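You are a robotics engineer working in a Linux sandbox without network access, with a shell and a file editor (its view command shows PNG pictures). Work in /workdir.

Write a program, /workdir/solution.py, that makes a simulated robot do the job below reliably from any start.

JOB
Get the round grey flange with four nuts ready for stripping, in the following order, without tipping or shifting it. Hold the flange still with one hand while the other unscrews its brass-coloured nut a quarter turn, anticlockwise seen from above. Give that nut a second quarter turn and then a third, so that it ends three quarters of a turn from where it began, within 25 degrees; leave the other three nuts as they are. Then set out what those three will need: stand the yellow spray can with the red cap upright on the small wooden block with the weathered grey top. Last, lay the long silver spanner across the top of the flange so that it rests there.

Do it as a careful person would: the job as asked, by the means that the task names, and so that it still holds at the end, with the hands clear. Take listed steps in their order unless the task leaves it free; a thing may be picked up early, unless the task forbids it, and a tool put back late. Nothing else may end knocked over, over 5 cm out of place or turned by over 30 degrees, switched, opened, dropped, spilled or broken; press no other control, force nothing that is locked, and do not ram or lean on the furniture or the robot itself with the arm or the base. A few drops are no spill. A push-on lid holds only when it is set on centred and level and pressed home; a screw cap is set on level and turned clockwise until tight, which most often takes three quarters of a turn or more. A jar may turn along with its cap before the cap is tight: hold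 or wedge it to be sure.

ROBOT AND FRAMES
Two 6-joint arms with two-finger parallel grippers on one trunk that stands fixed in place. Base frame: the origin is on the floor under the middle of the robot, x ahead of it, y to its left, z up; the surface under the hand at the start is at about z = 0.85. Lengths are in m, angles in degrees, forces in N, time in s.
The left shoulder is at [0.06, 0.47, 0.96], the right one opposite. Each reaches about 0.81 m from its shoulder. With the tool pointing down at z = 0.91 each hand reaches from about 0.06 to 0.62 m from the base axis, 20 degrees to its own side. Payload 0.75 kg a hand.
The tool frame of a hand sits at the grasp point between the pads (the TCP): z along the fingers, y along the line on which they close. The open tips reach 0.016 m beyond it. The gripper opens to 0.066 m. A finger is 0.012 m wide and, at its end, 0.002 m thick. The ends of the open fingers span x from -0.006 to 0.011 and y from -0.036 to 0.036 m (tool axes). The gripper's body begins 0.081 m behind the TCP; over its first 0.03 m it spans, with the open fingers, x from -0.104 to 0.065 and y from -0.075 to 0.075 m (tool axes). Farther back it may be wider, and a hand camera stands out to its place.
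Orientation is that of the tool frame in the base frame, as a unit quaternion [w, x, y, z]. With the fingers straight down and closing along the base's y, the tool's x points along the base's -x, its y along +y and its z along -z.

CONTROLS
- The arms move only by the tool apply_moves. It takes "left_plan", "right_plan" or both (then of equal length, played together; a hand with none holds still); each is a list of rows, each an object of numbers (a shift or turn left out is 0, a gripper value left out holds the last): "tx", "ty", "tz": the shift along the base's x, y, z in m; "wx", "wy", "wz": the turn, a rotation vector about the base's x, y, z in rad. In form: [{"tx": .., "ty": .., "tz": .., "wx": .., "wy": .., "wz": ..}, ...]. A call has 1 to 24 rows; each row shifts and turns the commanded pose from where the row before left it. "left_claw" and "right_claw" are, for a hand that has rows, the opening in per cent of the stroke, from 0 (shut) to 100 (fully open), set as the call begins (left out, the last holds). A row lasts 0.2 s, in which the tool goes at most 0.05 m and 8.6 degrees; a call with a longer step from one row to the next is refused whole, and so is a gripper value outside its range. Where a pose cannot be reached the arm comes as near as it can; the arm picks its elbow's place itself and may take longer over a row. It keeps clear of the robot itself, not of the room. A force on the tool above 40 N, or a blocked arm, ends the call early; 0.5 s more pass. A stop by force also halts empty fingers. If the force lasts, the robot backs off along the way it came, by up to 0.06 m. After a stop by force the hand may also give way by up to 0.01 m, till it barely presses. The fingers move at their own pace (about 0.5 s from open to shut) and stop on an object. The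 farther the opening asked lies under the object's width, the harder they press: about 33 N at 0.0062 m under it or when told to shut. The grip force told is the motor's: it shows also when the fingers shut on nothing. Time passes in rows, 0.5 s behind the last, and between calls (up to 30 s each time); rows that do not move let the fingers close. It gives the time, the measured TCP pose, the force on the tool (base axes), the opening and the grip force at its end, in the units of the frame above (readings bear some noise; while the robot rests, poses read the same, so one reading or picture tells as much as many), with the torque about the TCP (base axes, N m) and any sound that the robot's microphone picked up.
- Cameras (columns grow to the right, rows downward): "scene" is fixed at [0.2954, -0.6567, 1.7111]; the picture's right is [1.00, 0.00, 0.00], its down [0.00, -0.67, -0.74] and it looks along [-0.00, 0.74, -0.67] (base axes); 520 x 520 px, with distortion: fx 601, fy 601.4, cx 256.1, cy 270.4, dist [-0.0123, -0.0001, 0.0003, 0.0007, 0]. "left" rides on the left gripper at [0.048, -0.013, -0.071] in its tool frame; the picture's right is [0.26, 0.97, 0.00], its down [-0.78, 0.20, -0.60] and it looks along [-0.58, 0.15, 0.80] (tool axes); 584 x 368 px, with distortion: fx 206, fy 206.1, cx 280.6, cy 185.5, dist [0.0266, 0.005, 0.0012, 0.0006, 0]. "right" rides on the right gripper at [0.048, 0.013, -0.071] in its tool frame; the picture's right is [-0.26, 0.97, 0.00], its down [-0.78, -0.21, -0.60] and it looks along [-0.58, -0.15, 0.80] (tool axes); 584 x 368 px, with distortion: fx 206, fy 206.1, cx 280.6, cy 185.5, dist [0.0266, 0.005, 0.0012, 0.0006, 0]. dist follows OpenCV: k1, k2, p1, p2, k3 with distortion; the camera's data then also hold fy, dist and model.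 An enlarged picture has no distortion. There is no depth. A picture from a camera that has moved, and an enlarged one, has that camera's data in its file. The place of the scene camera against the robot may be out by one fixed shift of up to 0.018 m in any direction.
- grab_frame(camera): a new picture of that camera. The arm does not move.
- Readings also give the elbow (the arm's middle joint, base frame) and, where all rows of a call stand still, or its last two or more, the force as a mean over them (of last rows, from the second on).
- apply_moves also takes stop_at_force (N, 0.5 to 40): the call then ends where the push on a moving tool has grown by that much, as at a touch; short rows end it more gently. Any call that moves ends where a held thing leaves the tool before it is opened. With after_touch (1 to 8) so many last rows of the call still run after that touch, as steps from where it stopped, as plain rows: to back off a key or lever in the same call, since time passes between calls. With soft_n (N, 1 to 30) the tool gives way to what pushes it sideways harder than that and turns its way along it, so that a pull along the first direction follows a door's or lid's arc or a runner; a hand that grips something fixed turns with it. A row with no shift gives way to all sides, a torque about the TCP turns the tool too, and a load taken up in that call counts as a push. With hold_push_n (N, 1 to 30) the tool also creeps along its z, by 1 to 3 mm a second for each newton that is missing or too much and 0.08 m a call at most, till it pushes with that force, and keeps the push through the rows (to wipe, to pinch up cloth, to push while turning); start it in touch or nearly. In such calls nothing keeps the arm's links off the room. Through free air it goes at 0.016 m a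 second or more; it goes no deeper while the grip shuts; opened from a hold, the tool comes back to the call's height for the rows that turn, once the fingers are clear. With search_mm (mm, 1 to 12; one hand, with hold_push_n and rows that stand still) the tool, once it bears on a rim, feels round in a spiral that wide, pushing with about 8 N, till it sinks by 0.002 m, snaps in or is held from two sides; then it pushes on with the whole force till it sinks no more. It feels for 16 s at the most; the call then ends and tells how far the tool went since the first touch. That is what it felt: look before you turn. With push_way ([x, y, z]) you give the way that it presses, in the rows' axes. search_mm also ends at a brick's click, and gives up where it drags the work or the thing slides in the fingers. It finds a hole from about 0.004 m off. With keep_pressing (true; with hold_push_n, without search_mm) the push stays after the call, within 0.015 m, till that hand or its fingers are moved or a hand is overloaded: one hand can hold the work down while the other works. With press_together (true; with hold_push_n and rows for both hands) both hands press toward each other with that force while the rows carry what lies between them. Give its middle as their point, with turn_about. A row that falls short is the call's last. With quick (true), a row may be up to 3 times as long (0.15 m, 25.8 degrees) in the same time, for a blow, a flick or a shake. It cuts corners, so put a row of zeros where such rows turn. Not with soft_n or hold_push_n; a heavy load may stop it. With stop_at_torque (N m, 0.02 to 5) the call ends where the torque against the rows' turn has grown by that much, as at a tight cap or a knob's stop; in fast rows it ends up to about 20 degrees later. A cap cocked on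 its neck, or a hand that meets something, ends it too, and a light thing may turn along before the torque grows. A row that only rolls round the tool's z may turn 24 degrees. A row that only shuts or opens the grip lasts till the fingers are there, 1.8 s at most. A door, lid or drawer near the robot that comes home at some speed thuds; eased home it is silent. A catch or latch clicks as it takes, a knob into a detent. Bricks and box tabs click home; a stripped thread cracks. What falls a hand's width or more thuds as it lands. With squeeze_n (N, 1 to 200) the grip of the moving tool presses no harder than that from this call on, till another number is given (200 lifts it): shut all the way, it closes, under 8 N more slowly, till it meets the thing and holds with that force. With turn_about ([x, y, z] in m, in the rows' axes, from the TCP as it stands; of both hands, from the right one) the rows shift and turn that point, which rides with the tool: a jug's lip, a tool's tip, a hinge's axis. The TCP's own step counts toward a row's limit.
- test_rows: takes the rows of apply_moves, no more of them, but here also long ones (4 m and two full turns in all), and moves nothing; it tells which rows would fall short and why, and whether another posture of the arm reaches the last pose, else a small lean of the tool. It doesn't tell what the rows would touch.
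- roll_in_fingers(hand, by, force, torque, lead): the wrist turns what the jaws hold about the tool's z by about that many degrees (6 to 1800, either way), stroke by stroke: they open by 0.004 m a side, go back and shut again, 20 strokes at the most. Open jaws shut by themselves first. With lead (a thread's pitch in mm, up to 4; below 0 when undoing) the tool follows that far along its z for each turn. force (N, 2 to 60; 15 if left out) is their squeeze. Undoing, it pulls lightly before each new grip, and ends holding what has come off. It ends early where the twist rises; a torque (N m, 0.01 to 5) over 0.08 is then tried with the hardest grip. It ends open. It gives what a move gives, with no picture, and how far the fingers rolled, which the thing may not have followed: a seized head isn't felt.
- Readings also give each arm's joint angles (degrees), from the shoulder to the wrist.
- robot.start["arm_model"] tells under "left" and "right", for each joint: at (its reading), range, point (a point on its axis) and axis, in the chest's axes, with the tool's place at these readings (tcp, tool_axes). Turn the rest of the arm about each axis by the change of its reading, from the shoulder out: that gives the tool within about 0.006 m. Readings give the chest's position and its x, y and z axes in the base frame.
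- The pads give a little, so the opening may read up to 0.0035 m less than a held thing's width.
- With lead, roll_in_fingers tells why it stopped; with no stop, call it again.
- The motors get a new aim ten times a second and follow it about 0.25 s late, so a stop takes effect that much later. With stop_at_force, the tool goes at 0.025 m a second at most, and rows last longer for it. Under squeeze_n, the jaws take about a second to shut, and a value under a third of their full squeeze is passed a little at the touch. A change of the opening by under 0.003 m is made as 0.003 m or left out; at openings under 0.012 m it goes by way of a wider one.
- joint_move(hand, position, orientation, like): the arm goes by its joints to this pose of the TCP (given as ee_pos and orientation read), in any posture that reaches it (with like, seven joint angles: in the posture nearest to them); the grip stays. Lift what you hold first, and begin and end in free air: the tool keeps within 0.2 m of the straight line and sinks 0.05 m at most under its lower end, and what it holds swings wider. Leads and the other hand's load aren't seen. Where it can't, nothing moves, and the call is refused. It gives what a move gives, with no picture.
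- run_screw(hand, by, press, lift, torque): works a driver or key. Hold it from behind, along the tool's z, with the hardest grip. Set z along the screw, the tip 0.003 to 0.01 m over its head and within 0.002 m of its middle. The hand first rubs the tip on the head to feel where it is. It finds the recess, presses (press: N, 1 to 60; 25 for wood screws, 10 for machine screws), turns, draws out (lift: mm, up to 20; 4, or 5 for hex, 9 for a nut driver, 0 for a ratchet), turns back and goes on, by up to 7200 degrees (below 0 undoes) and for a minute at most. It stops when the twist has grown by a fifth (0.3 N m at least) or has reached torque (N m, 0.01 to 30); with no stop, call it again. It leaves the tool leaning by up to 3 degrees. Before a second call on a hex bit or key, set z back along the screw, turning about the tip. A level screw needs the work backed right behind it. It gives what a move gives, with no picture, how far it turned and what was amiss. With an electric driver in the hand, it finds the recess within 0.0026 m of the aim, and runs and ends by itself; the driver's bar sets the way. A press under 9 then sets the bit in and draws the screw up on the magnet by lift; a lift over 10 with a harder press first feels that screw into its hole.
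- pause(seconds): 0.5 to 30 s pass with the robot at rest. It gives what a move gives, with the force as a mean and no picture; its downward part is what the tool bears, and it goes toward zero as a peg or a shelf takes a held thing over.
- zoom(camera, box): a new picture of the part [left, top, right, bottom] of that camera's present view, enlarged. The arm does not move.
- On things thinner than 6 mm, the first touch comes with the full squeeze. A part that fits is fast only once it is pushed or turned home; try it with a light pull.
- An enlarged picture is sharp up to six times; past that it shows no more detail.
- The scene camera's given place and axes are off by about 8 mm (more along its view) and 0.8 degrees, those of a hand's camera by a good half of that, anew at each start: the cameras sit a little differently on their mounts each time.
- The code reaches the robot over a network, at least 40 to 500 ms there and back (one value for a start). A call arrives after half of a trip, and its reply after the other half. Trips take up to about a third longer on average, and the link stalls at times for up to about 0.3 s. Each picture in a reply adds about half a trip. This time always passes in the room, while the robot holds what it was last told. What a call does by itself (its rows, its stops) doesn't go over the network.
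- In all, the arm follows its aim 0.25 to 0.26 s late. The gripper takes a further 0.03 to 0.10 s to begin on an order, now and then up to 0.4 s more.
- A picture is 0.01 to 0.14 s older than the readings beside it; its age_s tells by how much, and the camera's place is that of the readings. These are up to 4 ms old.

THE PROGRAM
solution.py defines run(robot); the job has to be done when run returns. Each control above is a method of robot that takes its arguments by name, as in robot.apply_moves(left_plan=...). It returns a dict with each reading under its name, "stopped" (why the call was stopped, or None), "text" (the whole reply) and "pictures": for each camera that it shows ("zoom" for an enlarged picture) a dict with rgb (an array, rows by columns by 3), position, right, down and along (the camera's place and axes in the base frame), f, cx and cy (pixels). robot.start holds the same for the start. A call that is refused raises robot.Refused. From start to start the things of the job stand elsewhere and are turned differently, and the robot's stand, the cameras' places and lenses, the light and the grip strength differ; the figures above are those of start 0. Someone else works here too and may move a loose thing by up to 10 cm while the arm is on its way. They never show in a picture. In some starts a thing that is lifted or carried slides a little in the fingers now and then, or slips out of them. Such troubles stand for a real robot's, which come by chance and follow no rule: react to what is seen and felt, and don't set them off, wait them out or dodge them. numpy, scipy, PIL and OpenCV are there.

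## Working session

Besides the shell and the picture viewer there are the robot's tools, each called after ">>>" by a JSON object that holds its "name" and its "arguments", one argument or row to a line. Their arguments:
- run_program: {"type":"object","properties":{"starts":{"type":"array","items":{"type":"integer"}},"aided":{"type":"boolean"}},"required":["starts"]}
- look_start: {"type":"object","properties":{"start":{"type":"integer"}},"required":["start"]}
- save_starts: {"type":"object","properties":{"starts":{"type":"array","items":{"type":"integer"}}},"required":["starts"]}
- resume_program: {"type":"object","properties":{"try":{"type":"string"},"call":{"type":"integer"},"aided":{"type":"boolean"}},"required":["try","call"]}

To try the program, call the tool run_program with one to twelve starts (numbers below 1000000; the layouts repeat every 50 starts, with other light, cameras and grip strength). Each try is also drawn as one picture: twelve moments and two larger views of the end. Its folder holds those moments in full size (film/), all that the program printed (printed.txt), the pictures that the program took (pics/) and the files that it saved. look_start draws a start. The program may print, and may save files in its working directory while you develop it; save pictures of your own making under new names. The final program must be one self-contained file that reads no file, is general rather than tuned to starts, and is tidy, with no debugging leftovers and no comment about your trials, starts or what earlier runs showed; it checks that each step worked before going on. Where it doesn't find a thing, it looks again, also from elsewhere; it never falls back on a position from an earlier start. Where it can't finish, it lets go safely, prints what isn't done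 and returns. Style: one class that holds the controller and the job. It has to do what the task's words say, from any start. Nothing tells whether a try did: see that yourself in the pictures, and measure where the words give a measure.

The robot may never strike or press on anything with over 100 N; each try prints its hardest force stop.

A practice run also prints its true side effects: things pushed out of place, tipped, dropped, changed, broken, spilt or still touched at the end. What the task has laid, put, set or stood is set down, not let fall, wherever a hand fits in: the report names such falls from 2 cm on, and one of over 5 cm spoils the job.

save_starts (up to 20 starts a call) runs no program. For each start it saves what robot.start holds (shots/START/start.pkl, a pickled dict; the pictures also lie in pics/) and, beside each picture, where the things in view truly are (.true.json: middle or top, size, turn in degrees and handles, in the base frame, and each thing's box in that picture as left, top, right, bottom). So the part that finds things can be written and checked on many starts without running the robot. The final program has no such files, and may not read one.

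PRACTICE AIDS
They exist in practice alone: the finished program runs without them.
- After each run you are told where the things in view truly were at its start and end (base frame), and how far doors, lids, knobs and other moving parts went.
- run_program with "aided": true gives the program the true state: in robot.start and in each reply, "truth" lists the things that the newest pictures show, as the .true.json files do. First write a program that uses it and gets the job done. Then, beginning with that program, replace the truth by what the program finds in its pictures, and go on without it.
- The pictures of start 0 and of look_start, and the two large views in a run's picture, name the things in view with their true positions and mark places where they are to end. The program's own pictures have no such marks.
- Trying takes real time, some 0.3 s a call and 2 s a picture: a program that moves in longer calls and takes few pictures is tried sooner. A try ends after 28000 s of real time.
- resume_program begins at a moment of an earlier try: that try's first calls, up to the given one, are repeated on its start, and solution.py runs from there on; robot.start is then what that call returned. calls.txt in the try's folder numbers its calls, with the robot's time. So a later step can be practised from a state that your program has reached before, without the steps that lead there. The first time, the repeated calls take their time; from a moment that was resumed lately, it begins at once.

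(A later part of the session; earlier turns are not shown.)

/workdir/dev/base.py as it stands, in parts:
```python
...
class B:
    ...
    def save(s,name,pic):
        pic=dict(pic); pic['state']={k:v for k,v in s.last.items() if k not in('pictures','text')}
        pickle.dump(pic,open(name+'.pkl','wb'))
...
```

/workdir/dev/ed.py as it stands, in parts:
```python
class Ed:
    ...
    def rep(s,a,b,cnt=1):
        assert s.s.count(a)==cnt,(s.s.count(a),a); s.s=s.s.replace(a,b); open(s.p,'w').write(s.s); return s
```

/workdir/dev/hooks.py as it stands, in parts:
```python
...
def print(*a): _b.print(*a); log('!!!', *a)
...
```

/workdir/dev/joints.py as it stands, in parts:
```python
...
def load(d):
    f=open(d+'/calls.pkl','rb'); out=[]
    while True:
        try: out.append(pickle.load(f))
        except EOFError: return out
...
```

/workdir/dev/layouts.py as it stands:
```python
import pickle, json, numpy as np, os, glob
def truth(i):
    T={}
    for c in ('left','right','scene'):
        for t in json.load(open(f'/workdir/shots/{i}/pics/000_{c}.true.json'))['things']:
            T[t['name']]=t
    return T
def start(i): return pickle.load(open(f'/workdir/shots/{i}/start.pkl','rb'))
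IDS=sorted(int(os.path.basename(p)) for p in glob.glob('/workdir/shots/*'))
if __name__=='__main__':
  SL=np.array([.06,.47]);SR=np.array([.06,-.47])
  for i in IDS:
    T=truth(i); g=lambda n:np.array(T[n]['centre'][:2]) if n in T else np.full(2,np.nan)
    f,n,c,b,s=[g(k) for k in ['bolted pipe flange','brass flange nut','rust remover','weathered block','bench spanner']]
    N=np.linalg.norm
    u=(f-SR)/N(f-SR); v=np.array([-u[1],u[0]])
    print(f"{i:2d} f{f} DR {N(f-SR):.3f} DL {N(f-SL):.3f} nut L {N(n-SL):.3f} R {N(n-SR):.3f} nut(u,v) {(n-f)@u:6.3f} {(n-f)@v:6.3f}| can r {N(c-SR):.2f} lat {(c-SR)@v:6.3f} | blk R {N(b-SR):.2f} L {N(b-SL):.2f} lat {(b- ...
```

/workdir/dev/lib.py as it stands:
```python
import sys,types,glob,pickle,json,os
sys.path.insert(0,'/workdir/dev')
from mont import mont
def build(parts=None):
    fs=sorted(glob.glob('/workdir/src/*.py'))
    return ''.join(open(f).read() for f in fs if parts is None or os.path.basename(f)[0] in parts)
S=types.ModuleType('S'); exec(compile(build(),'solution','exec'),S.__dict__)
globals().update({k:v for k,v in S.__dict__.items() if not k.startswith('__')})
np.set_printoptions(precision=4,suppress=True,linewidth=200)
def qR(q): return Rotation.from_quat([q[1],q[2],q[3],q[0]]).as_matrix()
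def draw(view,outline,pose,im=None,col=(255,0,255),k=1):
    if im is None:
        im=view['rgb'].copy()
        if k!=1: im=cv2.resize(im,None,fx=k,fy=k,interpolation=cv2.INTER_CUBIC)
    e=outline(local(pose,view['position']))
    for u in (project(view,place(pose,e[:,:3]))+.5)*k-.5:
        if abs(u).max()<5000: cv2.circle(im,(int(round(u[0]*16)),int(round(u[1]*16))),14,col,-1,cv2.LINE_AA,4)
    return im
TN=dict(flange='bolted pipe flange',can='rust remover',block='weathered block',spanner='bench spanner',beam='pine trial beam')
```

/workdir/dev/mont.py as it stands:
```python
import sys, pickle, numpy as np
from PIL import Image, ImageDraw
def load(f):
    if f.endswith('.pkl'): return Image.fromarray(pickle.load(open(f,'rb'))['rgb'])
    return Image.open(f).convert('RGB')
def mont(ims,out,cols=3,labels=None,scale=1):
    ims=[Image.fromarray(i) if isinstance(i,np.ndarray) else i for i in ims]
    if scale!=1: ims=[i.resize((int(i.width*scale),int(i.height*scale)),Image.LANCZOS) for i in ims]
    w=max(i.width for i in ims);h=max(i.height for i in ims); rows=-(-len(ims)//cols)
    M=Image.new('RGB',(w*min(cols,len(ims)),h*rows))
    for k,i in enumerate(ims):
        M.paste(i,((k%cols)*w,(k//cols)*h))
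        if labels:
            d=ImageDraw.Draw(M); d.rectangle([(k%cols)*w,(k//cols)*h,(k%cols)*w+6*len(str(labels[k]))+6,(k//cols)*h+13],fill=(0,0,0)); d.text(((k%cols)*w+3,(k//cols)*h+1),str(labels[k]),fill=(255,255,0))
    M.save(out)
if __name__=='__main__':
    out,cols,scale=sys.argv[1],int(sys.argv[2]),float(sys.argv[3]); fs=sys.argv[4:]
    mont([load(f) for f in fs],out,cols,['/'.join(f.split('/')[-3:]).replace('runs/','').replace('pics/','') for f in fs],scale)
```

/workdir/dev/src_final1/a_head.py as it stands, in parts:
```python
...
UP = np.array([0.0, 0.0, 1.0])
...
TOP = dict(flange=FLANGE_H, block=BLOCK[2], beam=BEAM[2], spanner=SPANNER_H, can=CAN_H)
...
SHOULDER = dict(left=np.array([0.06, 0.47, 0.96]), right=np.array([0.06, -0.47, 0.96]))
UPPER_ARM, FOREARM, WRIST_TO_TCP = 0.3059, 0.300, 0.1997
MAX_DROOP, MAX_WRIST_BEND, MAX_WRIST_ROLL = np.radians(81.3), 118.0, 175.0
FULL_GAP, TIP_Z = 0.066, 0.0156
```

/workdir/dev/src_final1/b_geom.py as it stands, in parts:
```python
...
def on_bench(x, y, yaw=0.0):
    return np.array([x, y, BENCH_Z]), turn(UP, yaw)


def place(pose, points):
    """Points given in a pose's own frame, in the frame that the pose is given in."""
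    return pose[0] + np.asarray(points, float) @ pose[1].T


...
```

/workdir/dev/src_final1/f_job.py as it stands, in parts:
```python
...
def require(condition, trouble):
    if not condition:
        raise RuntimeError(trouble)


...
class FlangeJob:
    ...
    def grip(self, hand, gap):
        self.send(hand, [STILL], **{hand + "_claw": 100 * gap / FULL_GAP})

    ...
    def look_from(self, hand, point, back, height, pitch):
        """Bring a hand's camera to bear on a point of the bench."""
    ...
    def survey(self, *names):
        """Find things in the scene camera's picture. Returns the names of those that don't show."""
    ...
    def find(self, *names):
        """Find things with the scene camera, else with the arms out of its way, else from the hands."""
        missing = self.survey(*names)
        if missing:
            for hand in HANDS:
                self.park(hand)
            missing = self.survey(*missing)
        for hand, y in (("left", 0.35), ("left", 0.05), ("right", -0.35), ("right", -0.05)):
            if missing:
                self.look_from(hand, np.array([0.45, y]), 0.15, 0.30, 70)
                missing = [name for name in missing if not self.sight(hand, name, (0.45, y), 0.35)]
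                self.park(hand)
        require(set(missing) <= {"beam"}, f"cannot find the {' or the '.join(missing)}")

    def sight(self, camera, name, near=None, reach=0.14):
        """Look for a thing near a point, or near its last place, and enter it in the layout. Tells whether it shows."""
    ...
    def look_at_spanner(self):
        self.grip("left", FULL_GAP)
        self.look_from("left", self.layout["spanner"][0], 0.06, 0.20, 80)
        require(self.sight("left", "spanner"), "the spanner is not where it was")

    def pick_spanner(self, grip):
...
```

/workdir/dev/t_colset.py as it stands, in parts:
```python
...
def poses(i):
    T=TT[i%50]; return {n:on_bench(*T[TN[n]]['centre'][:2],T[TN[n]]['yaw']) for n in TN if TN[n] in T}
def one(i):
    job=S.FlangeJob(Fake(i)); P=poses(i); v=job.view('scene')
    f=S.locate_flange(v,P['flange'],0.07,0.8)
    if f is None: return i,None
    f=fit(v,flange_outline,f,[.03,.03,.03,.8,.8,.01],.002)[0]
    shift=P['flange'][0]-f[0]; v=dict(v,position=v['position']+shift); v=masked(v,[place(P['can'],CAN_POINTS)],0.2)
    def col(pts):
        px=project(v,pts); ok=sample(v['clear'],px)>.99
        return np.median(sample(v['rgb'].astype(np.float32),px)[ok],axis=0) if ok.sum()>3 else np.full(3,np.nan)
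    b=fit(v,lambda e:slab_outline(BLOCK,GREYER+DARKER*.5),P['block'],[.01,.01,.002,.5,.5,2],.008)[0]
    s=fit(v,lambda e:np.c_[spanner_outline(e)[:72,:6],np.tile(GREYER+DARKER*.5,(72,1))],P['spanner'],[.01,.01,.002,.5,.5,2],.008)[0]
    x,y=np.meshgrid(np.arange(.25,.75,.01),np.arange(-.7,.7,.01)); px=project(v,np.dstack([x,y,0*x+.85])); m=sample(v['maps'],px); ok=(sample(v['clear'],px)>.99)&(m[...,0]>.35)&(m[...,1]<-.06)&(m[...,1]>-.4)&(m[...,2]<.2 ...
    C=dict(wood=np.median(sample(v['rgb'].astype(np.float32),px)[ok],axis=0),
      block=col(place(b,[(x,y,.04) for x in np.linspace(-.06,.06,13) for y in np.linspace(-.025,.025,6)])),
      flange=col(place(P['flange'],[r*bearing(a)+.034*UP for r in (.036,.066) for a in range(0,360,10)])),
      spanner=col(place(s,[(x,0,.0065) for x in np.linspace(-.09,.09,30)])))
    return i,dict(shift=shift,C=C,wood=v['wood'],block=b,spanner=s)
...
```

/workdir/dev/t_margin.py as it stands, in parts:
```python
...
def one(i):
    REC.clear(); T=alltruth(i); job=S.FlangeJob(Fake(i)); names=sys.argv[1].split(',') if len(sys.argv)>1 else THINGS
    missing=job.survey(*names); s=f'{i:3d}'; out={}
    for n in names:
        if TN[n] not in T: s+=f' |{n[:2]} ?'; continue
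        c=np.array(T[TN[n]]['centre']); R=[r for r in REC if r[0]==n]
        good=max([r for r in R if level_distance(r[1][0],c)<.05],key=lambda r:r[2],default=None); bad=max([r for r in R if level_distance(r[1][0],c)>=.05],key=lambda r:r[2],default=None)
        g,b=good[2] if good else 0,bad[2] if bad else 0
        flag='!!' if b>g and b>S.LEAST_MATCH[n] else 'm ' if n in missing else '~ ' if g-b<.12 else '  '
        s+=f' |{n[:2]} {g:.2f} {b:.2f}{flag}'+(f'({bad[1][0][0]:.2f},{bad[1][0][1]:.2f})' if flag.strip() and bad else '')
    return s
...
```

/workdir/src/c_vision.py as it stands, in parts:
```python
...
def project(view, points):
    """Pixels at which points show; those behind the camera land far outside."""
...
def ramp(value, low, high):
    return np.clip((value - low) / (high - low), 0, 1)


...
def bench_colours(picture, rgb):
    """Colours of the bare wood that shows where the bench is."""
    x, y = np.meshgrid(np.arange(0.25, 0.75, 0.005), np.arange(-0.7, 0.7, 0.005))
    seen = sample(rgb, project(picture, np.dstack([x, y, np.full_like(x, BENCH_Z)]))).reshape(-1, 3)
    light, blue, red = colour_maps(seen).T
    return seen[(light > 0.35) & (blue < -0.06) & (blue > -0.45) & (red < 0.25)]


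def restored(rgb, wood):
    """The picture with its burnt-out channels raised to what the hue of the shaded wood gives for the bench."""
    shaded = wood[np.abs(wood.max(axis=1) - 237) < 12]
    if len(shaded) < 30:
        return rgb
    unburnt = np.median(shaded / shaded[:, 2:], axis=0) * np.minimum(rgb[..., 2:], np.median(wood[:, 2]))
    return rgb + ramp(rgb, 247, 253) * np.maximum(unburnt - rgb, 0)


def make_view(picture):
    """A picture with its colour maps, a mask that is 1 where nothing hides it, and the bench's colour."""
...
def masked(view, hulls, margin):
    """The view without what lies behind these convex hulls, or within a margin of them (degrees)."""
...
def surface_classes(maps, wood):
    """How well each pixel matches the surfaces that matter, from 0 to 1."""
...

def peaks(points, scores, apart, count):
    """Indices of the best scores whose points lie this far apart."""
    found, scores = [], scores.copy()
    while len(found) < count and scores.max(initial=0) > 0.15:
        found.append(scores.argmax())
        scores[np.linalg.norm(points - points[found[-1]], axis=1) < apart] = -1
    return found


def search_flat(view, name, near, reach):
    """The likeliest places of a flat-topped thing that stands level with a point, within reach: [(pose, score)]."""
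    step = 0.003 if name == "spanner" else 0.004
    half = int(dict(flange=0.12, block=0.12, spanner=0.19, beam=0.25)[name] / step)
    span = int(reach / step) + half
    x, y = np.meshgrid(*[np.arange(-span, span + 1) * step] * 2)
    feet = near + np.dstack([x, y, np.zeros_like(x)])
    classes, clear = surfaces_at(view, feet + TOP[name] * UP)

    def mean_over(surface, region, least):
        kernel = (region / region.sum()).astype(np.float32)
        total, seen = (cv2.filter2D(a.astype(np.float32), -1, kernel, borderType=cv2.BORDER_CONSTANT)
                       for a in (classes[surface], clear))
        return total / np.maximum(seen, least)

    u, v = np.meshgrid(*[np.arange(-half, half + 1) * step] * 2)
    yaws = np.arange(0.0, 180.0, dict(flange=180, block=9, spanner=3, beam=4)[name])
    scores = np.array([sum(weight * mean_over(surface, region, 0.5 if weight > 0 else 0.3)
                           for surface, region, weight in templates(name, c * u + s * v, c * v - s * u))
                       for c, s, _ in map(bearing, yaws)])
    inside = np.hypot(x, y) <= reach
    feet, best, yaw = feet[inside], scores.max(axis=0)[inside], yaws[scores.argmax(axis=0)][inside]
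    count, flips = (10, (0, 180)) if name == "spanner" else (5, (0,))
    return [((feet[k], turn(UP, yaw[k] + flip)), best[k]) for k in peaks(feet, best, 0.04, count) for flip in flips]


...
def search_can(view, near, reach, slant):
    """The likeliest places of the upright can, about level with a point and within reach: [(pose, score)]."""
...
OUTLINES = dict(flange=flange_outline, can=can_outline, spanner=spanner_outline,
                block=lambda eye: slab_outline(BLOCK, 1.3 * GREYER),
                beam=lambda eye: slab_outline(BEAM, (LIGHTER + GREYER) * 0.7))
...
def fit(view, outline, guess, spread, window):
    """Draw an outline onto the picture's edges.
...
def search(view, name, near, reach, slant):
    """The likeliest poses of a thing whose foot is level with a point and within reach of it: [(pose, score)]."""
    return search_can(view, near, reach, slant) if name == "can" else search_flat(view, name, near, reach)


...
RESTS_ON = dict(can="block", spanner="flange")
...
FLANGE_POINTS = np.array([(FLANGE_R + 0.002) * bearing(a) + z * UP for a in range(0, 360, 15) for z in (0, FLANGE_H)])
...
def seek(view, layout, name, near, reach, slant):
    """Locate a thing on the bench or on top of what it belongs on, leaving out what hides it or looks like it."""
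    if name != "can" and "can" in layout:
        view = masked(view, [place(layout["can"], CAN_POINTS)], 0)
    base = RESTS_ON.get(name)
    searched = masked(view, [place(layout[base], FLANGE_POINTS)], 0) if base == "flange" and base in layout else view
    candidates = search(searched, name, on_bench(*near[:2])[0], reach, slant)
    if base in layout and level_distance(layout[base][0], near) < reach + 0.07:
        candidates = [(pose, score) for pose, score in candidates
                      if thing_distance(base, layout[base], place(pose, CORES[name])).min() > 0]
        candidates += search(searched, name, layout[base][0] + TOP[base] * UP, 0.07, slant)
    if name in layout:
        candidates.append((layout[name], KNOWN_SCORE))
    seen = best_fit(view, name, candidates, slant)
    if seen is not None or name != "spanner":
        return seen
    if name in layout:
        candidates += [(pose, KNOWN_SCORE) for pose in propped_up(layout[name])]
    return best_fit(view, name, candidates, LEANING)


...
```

```bash
cd /workdir/dev; cat > t_unclip.py <<'E'
from lib import *
from layouts import start
D=pickle.load(open('colset.pkl','rb'))
def mp(c): r,g,b=c; return np.array([(r+g+b)/765,(b-r)/(b+r+20),(r-g)/(r+g+20)])
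R={}
for i,d in D.items():
    if d['C']['wood'][0]<247: continue
    p=start(i)['pictures']['scene']; rgb=cv2.GaussianBlur(p['rgb'].astype(np.float32),(0,0),.7); c=bench_colours(p,rgb); med=np.median(c,axis=0)
    for lo in (200,225,235):
      for q in (50,60,70,80):
        u=c[(c.max(1)<249)&(c.max(1)>lo)]; ratio=np.percentile(u/u[:,2:],q,axis=0); w=med+ramp(med,247,253)*np.maximum(ratio*med[2]-med,0)
        R.setdefault((lo,q),{})[i]=np.r_[(mp(d["C"]["block"])-mp(w)+0)[1:],mp(d["C"]["block"])[0]/mp(w)[0]]
for k,r in R.items():
    a=np.array(list(r.values())); print(k,np.percentile(a,[0,5,50,95,100],axis=0).T.round(2).tolist(),r[136].round(2))
E
python3 t_unclip.py
```

```text
(200, 50) [[0.04, 0.09, 0.13, 0.15, 0.15], [-0.07, -0.06, -0.05, -0.02, 0.04], [0.71, 0.73, 0.78, 0.86, 0.88]] [0.04 0.04 0.84]
(200, 60) [[0.07, 0.1, 0.13, 0.15, 0.17], [-0.08, -0.07, -0.06, -0.04, 0.0], [0.71, 0.73, 0.78, 0.85, 0.87]] [0.07 0.   0.82]
(200, 70) [[0.07, 0.11, 0.14, 0.17, 0.19], [-0.1, -0.08, -0.06, -0.04, -0.01], [0.71, 0.72, 0.77, 0.84, 0.87]] [ 0.11 -0.04  0.78]
(200, 80) [[0.07, 0.11, 0.15, 0.18, 0.2], [-0.12, -0.1, -0.07, -0.04, -0.01], [0.7, 0.72, 0.76, 0.84, 0.86]] [ 0.14 -0.08  0.76]
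(225, 50) [[0.05, 0.1, 0.13, 0.14, 0.15], [-0.07, -0.06, -0.05, -0.03, 0.03], [0.71, 0.73, 0.78, 0.86, 0.89]] [0.05 0.03 0.84]
(225, 60) [[0.07, 0.1, 0.13, 0.15, 0.16], [-0.08, -0.07, -0.06, -0.03, -0.0], [0.71, 0.73, 0.78, 0.85, 0.87]] [ 0.08 -0.    0.81]
(225, 70) [[0.07, 0.11, 0.14, 0.16, 0.18], [-0.09, -0.08, -0.06, -0.04, -0.01], [0.71, 0.72, 0.77, 0.84, 0.87]] [ 0.12 -0.05  0.78]
(225, 80) [[0.07, 0.11, 0.14, 0.18, 0.19], [-0.11, -0.09, -0.07, -0.04, -0.01], [0.7, 0.72, 0.76, 0.84, 0.86]] [ 0.15 -0.08  0.75]
(235, 50) [[0.05, 0.1, 0.13, 0.14, 0.15], [-0.07, -0.06, -0.05, -0.03, 0.03], [0.71, 0.73, 0.78, 0.86, 0.9]] [0.05 0.03 0.84]
(235, 60) [[0.07, 0.1, 0.13, 0.15, 0.15], [-0.08, -0.07, -0.06, -0.03, -0.01], [0.71, 0.73, 0.78, 0.86, 0.88]] [ 0.08 -0.01  0.81]
(235, 70) [[0.07, 0.11, 0.13, 0.15, 0.17], [-0.08, -0.08, -0.06, -0.04, -0.01], [0.71, 0.73, 0.77, 0.85, 0.87]] [ 0.11 -0.05  0.78]
(235, 80) [[0.07, 0.11, 0.14, 0.18, 0.19], [-0.11, -0.09, -0.07, -0.04, -0.01], [0.7, 0.72, 0.76, 0.84, 0.87]] [ 0.14 -0.07  0.76]
```

```bash
cd /workdir/dev; python3 - <<'E'
from ed import Ed
e=Ed('src/c_vision.py')
e.rep('''    shaded = wood[np.abs(wood.max(axis=1) - 237) < 12]
    if len(shaded) < 30:
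        return rgb
    unburnt = np.median(shaded / shaded[:, 2:], axis=0) * np.minimum(rgb[..., 2:], np.median(wood[:, 2]))
    return rgb + ramp(rgb, 247, 253) * np.maximum(unburnt - rgb, 0)
''','''    shaded = wood[np.abs(wood.max(axis=1) - 240) < 9]
    if len(shaded) < 30:
        return rgb
    hue = np.percentile(shaded / shaded[:, 2:], 65, axis=0).astype(np.float32)
    unburnt = hue * np.minimum(rgb[..., 2:], np.median(wood[:, 2]))
    return rgb + ramp(rgb, 247, 253) * np.maximum(unburnt - rgb, 0)
''')
e.rep('''    inside = np.hypot(x, y) <= reach
    feet, best''','''    ahead, aside, _ = np.moveaxis(feet - SHOULDER[WORKED_BY[name]], -1, 0)
    inside = (np.hypot(x, y) <= reach) & (ahead > 0.1) & (np.hypot(ahead, aside) < ARM_REACH)
    feet, best''')
e.rep('''def peaks(points''','''# A thing is sought only ahead of the robot and within reach of the hand that has to do with it.
WORKED_BY = dict(flange="left", spanner="left", block="right", beam="right")


def peaks(points''')
e.rep('''    base = RESTS_ON.get(name)
    searched = masked(view, [place(layout[base], FLANGE_POINTS)], 0) if base == "flange" and base in layout else view
''','''    base, searched = RESTS_ON.get(name), view
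    if name in ("block", "spanner") and "flange" in layout:
        searched = masked(view, [place(layout["flange"], FLANGE_POINTS)], 0)
''')
Ed('src/a_head.py').rep('''UPPER_ARM, FOREARM, WRIST_TO_TCP = 0.3059, 0.300, 0.1997''','''UPPER_ARM, FOREARM, WRIST_TO_TCP, ARM_REACH = 0.3059, 0.300, 0.1997, 0.80''')
E
sed -i 's/if flag.strip() and bad else/if bad and (flag.strip() or b>S.LEAST_MATCH[n]) else/' t_margin.py
(OMP_NUM_THREADS=1 python3 t_margin.py flange,can,block,spanner > o_margin.txt 2>&1; echo done) ; python3 - <<'E'
import re,numpy as np
L=open('/workdir/dev/o_margin.txt').read().strip().split('\n')
for n in ('fl','ca','bl','sp'):
    R=[(l[:3],)+re.search(n+r' (\S{4}) (\S{4})(..)(\(.*?\))?',l+'  ').groups() for l in L]
    print(n,'true low',[(r[0],r[1]) for r in sorted(R,key=lambda r:r[1])[:8]]); print('   false high',[(r[0],r[2],r[4]) for r in sorted(R,key=lambda r:r[2])[::-1][:10]])
E
```

```text
Still running in the background as job /tmp/bash_jobs.1000/5f9f885a9667 (pid 16374).
```

```bash
tail -12 /tmp/bash_jobs.1000/5f9f885a9667/stdout; cat /tmp/bash_jobs.1000/5f9f885a9667/stderr
```

```text
done
fl true low [(' 18', '0.21'), ('414', '0.72'), (' 10', '0.79'), ('336', '0.79'), ('335', '0.81'), ('  7', '0.86'), ('136', '0.87'), ('332', '0.87')]
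   false high [(' 18', '0.73', '(0.33,0.25)'), (' 13', '0.39', None), ('143', '0.38', None), ('430', '0.37', None), ('320', '0.37', None), ('138', '0.37', None), ('338', '0.36', None), ('233', '0.36', None), ('213', '0.36', None), ('418', '0.35', None)]
ca true low [('313', '0.58'), ('415', '0.59'), ('207', '0.60'), ('  4', '0.61'), ('315', '0.64'), ('440', '0.65'), ('416', '0.66'), ('441', '0.66')]
   false high [('332', '0.58', '(0.29,-0.24)'), ('418', '0.55', '(0.32,-0.20)'), ('409', '0.55', None), ('137', '0.55', '(0.35,-0.27)'), (' 38', '0.55', None), ('431', '0.54', None), ('405', '0.54', None), ('214', '0.54', None), ('208', '0.54', None), (' 24', '0.54', None)]
bl true low [('425', '0.73'), (' 25', '0.74'), ('225', '0.77'), ('325', '0.77'), ('327', '0.78'), ('427', '0.78'), (' 27', '0.79'), ('430', '0.79')]
   false high [('0 |', '0.70', '(0.32,-0.01)'), ('315', '0.69', '(0.22,0.31)'), ('  2', '0.69', '(0.23,0.02)'), ('216', '0.68', '(0.36,-0.17)'), ('410', '0.63', '(0.32,-0.01)'), ('210', '0.63', '(0.32,-0.01)'), ('207', '0.63', '(0.40,-0.15)'), (' 31', '0.61', '(0.28,-0.06)'), (' 10', '0.61', '(0.31,-0.01)'), ('400', '0.60', '(0.36,-0.05)')]
sp true low [('136', '0.84'), ('441', '0.86'), ('407', '0.88'), (' 33', '0.90'), (' 43', '0.90'), ('210', '0.90'), ('212', '0.90'), ('308', '0.90')]
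   false high [('318', '0.75', '(0.23,-0.29)'), ('421', '0.71', '(0.25,0.00)'), ('335', '0.71', '(0.25,-0.28)'), ('410', '0.68', '(0.72,0.24)'), ('235', '0.68', '(0.20,0.42)'), ('220', '0.68', '(0.35,0.30)'), ('221', '0.67', '(0.25,0.39)'), ('443', '0.66', None), ('229', '0.66', '(0.31,0.35)'), ('327', '0.65', None)]
```

```bash
cd /workdir/dev; grep '!!\|~\|m ' o_margin.txt; python3 - <<'E'
from lib import *
from layouts import truth,start
from t_colset import poses
from PIL import Image
D=pickle.load(open('colset.pkl','rb'))
ims=[]
for i in (313,415,207,315,425,25,318,421,414):
    p=dict(start(i)['pictures']['scene']); p['position']=p['position']+D[i]['shift']; im=p['rgb'].copy(); cv2.putText(im,str(i),(5,20),0,.7,(255,0,255),2)
    ims.append(im)
Image.fromarray(np.vstack([np.hstack(ims[k:k+3]) for k in (0,3,6)])).save('/workdir/pics/t45.png')
E
```

```text
 18 |fl 0.21 0.73!!(0.33,0.25) |ca 0.84 0.47   |bl 0.97 0.54  (0.34,0.05) |sp 0.99 0.51  
```

View /workdir/pics/t45.png

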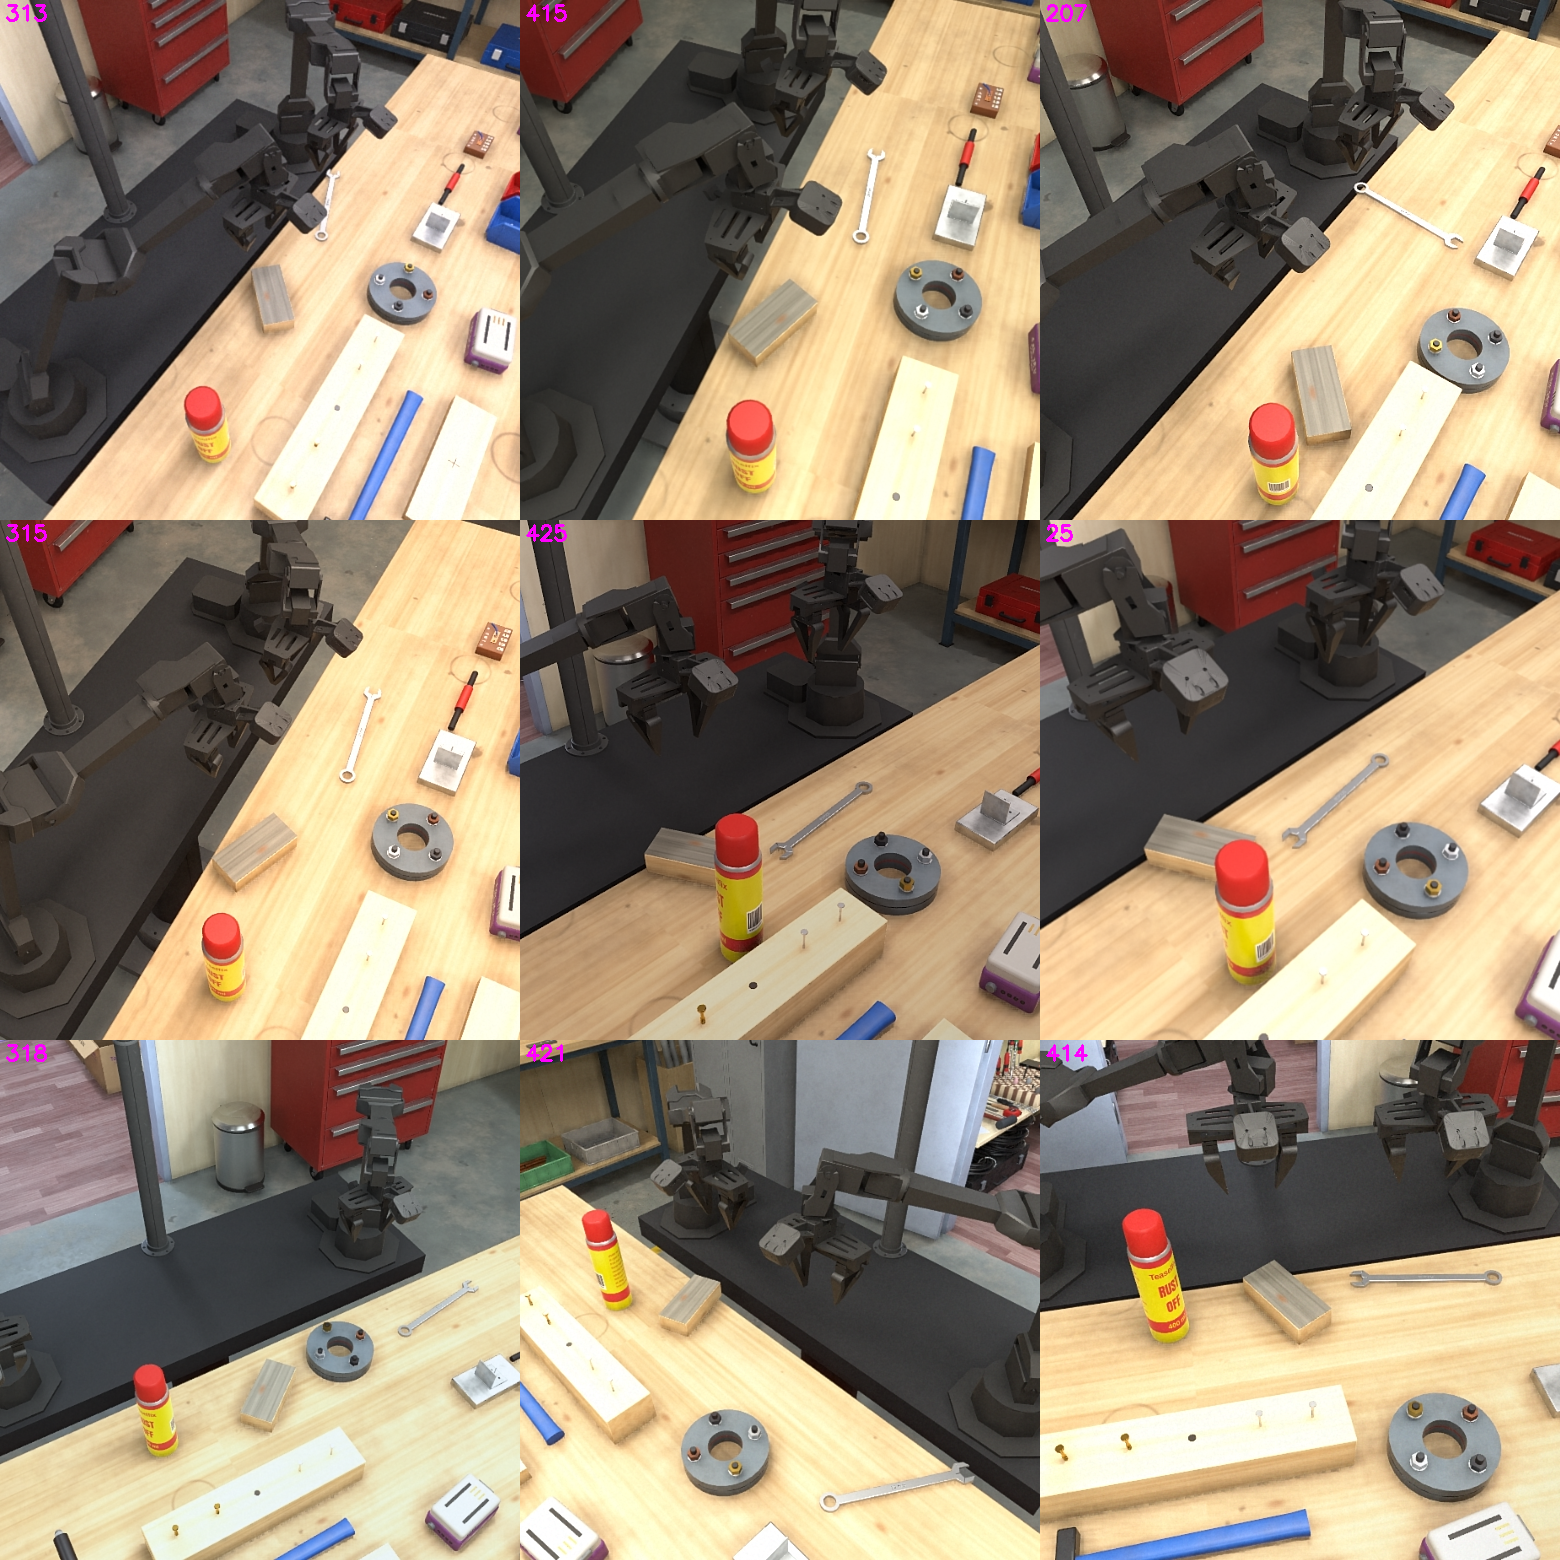

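```bash
cd /workdir/dev; cat > t_can4.py <<'E'
from lib import *
from layouts import truth,start
from t_colset import poses
from PIL import Image
D=pickle.load(open('colset.pkl','rb'))
ims=[]
for i in (313,415,207,315,4,440,416,441):
    p=dict(start(i)['pictures']['scene']); p['position']=p['position']+D[i]['shift']; v=make_view(p); P=poses(i)
    C=search_can(v,on_bench(.45,0)[0],.62,.8); R=[(fit(v,can_outline,q,[.02,.02,.0032,.8,.8,.01],.005),s) for q,s in C]
    (f,su,vi),s=max(R,key=lambda r:r[0][1]+r[1]); print(i,round(su,2),round(s,2),f[0]-P['can'][0])
    u=project(v,P['can'][0]+.12*UP).astype(int); k=3; cl=surface_classes(v['maps'],v['wood'])
    im=draw(v,can_outline,f,k=k); m=cv2.resize((np.dstack([cl['red'],cl['yellow'],0*cl['red']])*255).astype(np.uint8),None,fx=k,fy=k)
    crop=lambda a:np.pad(a,((300,300),(300,300),(0,0)))[300+k*u[1]-210:300+k*u[1]+210,300+k*u[0]-95:300+k*u[0]+95]
    ims.append(np.hstack([crop(im),crop(m)]))
Image.fromarray(np.vstack([np.hstack(ims[:4]),np.hstack(ims[4:])])).save('/workdir/pics/t46.png')
E
python3 t_can4.py
```

```text
313 0.77 0.37 [-0.0004 -0.0072 -0.0012]
415 0.76 0.38 [-0.0023 -0.0053 -0.0017]
207 0.82 0.42 [-0.0019 -0.0045 -0.0013]
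315 0.78 0.46 [ 0.0019 -0.0076 -0.0015]
4 0.84 0.36 [ 0.0039 -0.0073 -0.0008]
440 0.95 0.62 [-0.0071 -0.0075  0.0001]
416 0.87 0.45 [ 0.0007 -0.0042 -0.0018]
441 0.83 0.49 [-0.0056 -0.0053 -0.    ]
```

View /workdir/pics/t46.png

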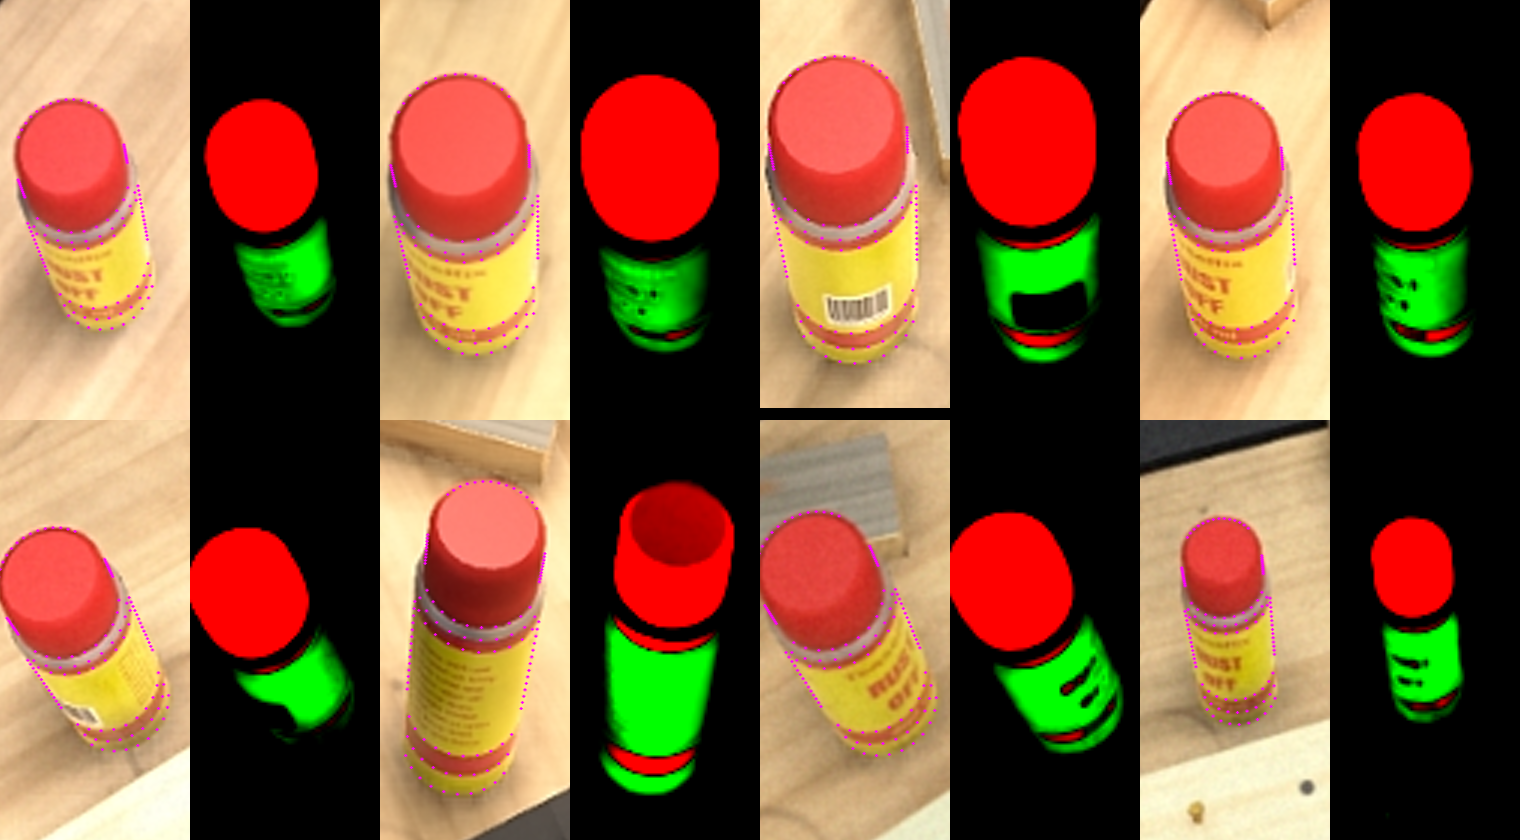

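```bash
cd /workdir/dev; python3 - <<'E'
from ed import Ed
e=Ed('src/f_job.py')
e.rep('''            missing = self.survey(*missing)
        for hand, y in (("left", 0.35), ("left", 0.05), ("right", -0.35), ("right", -0.05)):
''','''            self.scout(*self.survey(*missing))

    def scout(self, *missing):
        """Search the bench for things with the hands' cameras."""
        for hand, y in (("left", 0.35), ("left", 0.05), ("right", -0.35), ("right", -0.05)):
''')
e.rep('''        self.grip("left", FULL_GAP)
        self.look_from("left", self.layout["spanner"][0], 0.06, 0.20, 80)
        require(self.sight("left", "spanner"), "the spanner is not where it was")
''','''        def shows():
            self.look_from("left", self.layout["spanner"][0], 0.06, 0.20, 80)
            return self.sight("left", "spanner")

        self.grip("left", FULL_GAP)
        if not shows():
            self.scout("spanner")
            require(shows(), "the spanner is not where it was")
''')
E
cat > t_rest.py <<'E'
from lib import *
fs=sorted(glob.glob('/workdir/runs/0[23]*/v*_left.pkl')+glob.glob('/workdir/runs/0[23]*/v*_right.pkl')+glob.glob('/workdir/runs/0[23]*/v*_scene.pkl'))
print(len(fs)); n=0; out=[]
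for f in fs[::2]:
    v=pickle.load(open(f,'rb')); rgb=cv2.GaussianBlur(v['rgb'].astype(np.float32),(0,0),.7); r=restored(rgb,bench_colours(v,rgb)); d=(r-rgb).max(axis=2)
    out.append((np.percentile(d,80),f))
out.sort(reverse=True); a=np.array([o[0] for o in out]); print([(t,int((a>t).sum())) for t in (1,10,20,40,60)]); pickle.dump(out,open('rest.pkl','wb'))
for cam in ('left','right','scene'): print(cam,[(round(x),f[14:]) for x,f in out if cam in f][:60:6])
E
time python3 t_rest.py
```

```text
4198
[(1, 272), (10, 162), (20, 95), (40, 26), (60, 7)]
left [(57, '023_start52/v164_left.pkl'), (42, '027_start52/v170_left.pkl'), (36, '023_start52/v049_left.pkl'), (32, '033_start35/v290_left.pkl'), (31, '030_start61/v151_left.pkl'), (28, '023_start52/v170_left.pkl'), (26, '023_start58/v202_left.pkl'), (24, '033_start67/v029_left.pkl'), (19, '027_start70/v150_left.pkl'), (16, '027_start52/v021_left.pkl')]
right [(46, '023_start50/v050_right.pkl'), (32, '032_start35/v000_right.pkl'), (23, '034_start79/v013_right.pkl'), (14, '026_start66/v024_right.pkl'), (11, '022_start23/v014_right.pkl'), (9, '022_start0/v188_right.pkl'), (6, '022_start23/v325_right.pkl'), (2, '023_start50/v033_right.pkl'), (0, '024_start73/v025_right.pkl'), (0, '034_start85/v023_right.pkl')]
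scene [(81, '023_start58/v198_scene.pkl'), (64, '032_start35/v186_scene.pkl'), (47, '032_start35/v248_scene.pkl'), (32, '022_start23/v054_scene.pkl'), (30, '022_start23/v133_scene.pkl'), (28, '024_start71/v182_scene.pkl'), (18, '032_start35/v281_scene.pkl'), (12, '033_start35/v281_scene.pkl'), (11, '030_start61/v076_scene.pkl'), (10, '030_start61/v100_scene.pkl')]
real	0m44.213s
user	0m35.269s
sys	0m4.418s
```

```bash
cd /workdir/dev; cat > t_rest2.py <<'E'
from lib import *
O=types.ModuleType('O'); exec(compile(''.join(open(f).read() for f in sorted(glob.glob('/workdir/dev/src_final1/*.py'))),'o','exec'),O.__dict__)
out=[o for o in pickle.load(open('rest.pkl','rb')) if o[0]>12]
def one(o):
    x,f=o; v=pickle.load(open(f,'rb')); R=[]
    V=[dict(M.make_view(v),clear=v['clear'].astype(np.float32)) for M in (O,S)]
    for n in ('flange','can','block','spanner'):
        if n not in v['layout']: continue
        P=v['layout'][n]; u=project(v,P[0]+TOP[n]*.6*UP); h,w=v['rgb'].shape[:2]
        if not (20<u[0]<w-20 and 20<u[1]<h-20): continue
        r=[]
        for M,w_ in zip((O,S),V):
            sl=.8 if 'scene' in f else 2
            C=M.search(w_,n,P[0],.05,sl)+[(P,.45)]; by=.85 if n=='spanner' else .5
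            F=[(M.fit(w_,M.OUTLINES[n],p,[.02,.02,.004*sl,sl,sl,.01 if n in('flange','can') else 8],.005 if n=='can' else .008),s) for p,s in C]
            (p,su,vi),s=max(F,key=lambda q:by*q[0][1]*min(1,q[0][2]/.4)+(1-by)*q[1]); r.append((p,by*su*min(1,vi/.4)+(1-by)*s))
        R.append((f[14:],x,n,r[0][1],r[1][1],np.linalg.norm(r[0][0][0]-r[1][0][0])))
    return R
if __name__=='__main__':
    from multiprocessing import Pool
    A=[r for R in Pool(2).imap(one,out) for r in R]
    for n in ('flange','can','block','spanner'):
        B=[r for r in A if r[2]==n and max(r[3:5])>.6]; print(n,len(B),'mean',np.mean([r[3:5] for r in B],axis=0).round(3),'moved',np.percentile([r[5] for r in B],[50,90,100]).round(4))
        for r in sorted(B,key=lambda r:r[4]-r[3])[:4]+sorted(B,key=lambda r:r[4]-r[3])[-2:]: print('    ',r[0],np.round(r[1:2]+r[3:],3))
E
time OMP_NUM_THREADS=1 timeout 560 python3 t_rest2.py
```

```text
flange 95 mean [0.844 0.882] moved [0.0008 0.0024 0.0044]
     027_start52/v147_left.pkl [37.397  0.766  0.755  0.   ]
     027_start52/v176_left.pkl [16.27   0.632  0.622  0.001]
     027_start70/v229_left.pkl [12.616  0.865  0.858  0.   ]
     030_start70/v227_left.pkl [15.293  0.792  0.785  0.   ]
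     023_start58/v167_scene.pkl [71.678  0.708  0.936  0.004]
     023_start58/v196_scene.pkl [80.424  0.704  0.936  0.004]
can 37 mean [0.87  0.831] moved [0.0003 0.0014 0.0053]
     032_start35/v198_scene.pkl [49.575  0.83   0.676  0.002]
     032_start35/v186_scene.pkl [63.553  0.956  0.839  0.001]
     032_start35/v189_scene.pkl [49.756  0.946  0.849  0.001]
     022_start23/v346_scene.pkl [31.691  0.87   0.801  0.   ]
     026_start59/v155_right.pkl [12.843  0.781  0.788  0.005]
     032_start35/v279_scene.pkl [44.873  0.931  0.948  0.   ]
block 25 mean [0.836 0.872] moved [0.002  0.0086 0.0645]
     032_start35/v279_scene.pkl [44.873  0.623  0.6    0.003]
     033_start35/v279_scene.pkl [38.164  0.608  0.593  0.003]
     030_start70/v038_left.pkl [12.126  0.969  0.977  0.001]
     027_start52/v147_left.pkl [37.397  0.749  0.757  0.002]
     024_start50/v045_right.pkl [31.81   0.887  0.983  0.002]
     032_start35/v186_scene.pkl [63.553  0.72   0.933  0.002]
spanner 71 mean [0.9   0.914] moved [0.0005 0.004  0.0191]
     030_start61/v276_left.pkl [25.214  0.858  0.753  0.011]
     023_start52/v124_left.pkl [27.333  0.67   0.575  0.006]
     023_start50/v050_right.pkl [45.781  0.926  0.874  0.001]
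     030_start61/v239_left.pkl [13.385  0.841  0.791  0.009]
     034_start79/v013_right.pkl [23.207  0.889  0.986  0.019]
     023_start58/v006_scene.pkl [73.689  0.87   0.97   0.001]
real	1m58.262s
user	3m49.244s
sys	0m1.058s
```

```bash
cd /workdir/dev; python3 - <<'E'
from ed import Ed
e=Ed('src/c_vision.py')
e.rep('''    unburnt = hue * np.minimum(rgb[..., 2:], np.median(wood[:, 2]))
''','''    unburnt = hue * np.minimum((rgb / hue).max(axis=2, keepdims=True), np.median(wood[:, 2]))
''')
E
time OMP_NUM_THREADS=1 timeout 560 python3 t_rest2.py; cat > t_rest3.py <<'E'
from t_rest2 import *
from PIL import Image
ims=[]
for f in ('030_start61/v276_left.pkl','023_start52/v124_left.pkl','030_start61/v239_left.pkl'):
    v=pickle.load(open('/workdir/runs/'+f,'rb')); row=[]
    for M in (O,S):
        w=dict(M.make_view(v),clear=v['clear'].astype(np.float32)); s=M.seek(w,v['layout'],'spanner',v['layout']['spanner'][0],.14,2)
        row.append(draw(w,spanner_outline,s) if s is not None else w['rgb'])
    row.append((surface_classes(w['maps'],w['wood'])['spanner'][...,None]*np.ones(3)*255).astype(np.uint8))
    ims.append(np.hstack([cv2.resize(r,(584,368)) for r in row]))
Image.fromarray(np.vstack(ims)).save('/workdir/pics/t47.png')
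E
python3 t_rest3.py
```

```text
flange 95 mean [0.844 0.882] moved [0.0008 0.0024 0.0044]
     027_start52/v147_left.pkl [37.397  0.766  0.755  0.   ]
     027_start52/v176_left.pkl [16.27   0.632  0.622  0.001]
     027_start70/v229_left.pkl [12.616  0.865  0.858  0.   ]
     030_start70/v227_left.pkl [15.293  0.792  0.785  0.   ]
     023_start58/v167_scene.pkl [71.678  0.708  0.936  0.004]
     023_start58/v196_scene.pkl [80.424  0.704  0.936  0.004]
can 37 mean [0.87  0.834] moved [0.0003 0.0011 0.0061]
     032_start35/v198_scene.pkl [49.575  0.83   0.687  0.001]
     032_start35/v186_scene.pkl [63.553  0.956  0.855  0.   ]
     023_start58/v198_scene.pkl [80.666  0.951  0.855  0.001]
     023_start58/v196_scene.pkl [80.424  0.957  0.862  0.001]
     023_start50/v366_right.pkl [20.558  0.706  0.716  0.   ]
     024_start66/v178_right.pkl [39.177  0.689  0.735  0.006]
block 25 mean [0.836 0.872] moved [0.002  0.0091 0.0645]
     032_start35/v279_scene.pkl [44.873  0.623  0.6    0.003]
     033_start35/v279_scene.pkl [38.164  0.608  0.596  0.003]
     030_start70/v038_left.pkl [12.126  0.969  0.977  0.001]
     027_start52/v147_left.pkl [37.397  0.749  0.757  0.002]
     024_start50/v045_right.pkl [31.81   0.887  0.983  0.002]
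     032_start35/v186_scene.pkl [63.553  0.72   0.933  0.002]
spanner 71 mean [0.9   0.913] moved [0.0005 0.004  0.0296]
     023_start52/v124_left.pkl [27.333  0.67   0.559  0.006]
     030_start61/v276_left.pkl [25.214  0.858  0.753  0.011]
     023_start50/v050_right.pkl [45.781  0.926  0.874  0.001]
     030_start61/v239_left.pkl [13.385  0.841  0.791  0.009]
     023_start58/v167_scene.pkl [71.678  0.878  0.97   0.   ]
     023_start58/v006_scene.pkl [73.689  0.87   0.97   0.001]
real	2m2.033s
user	3m56.252s
sys	0m1.207s
```

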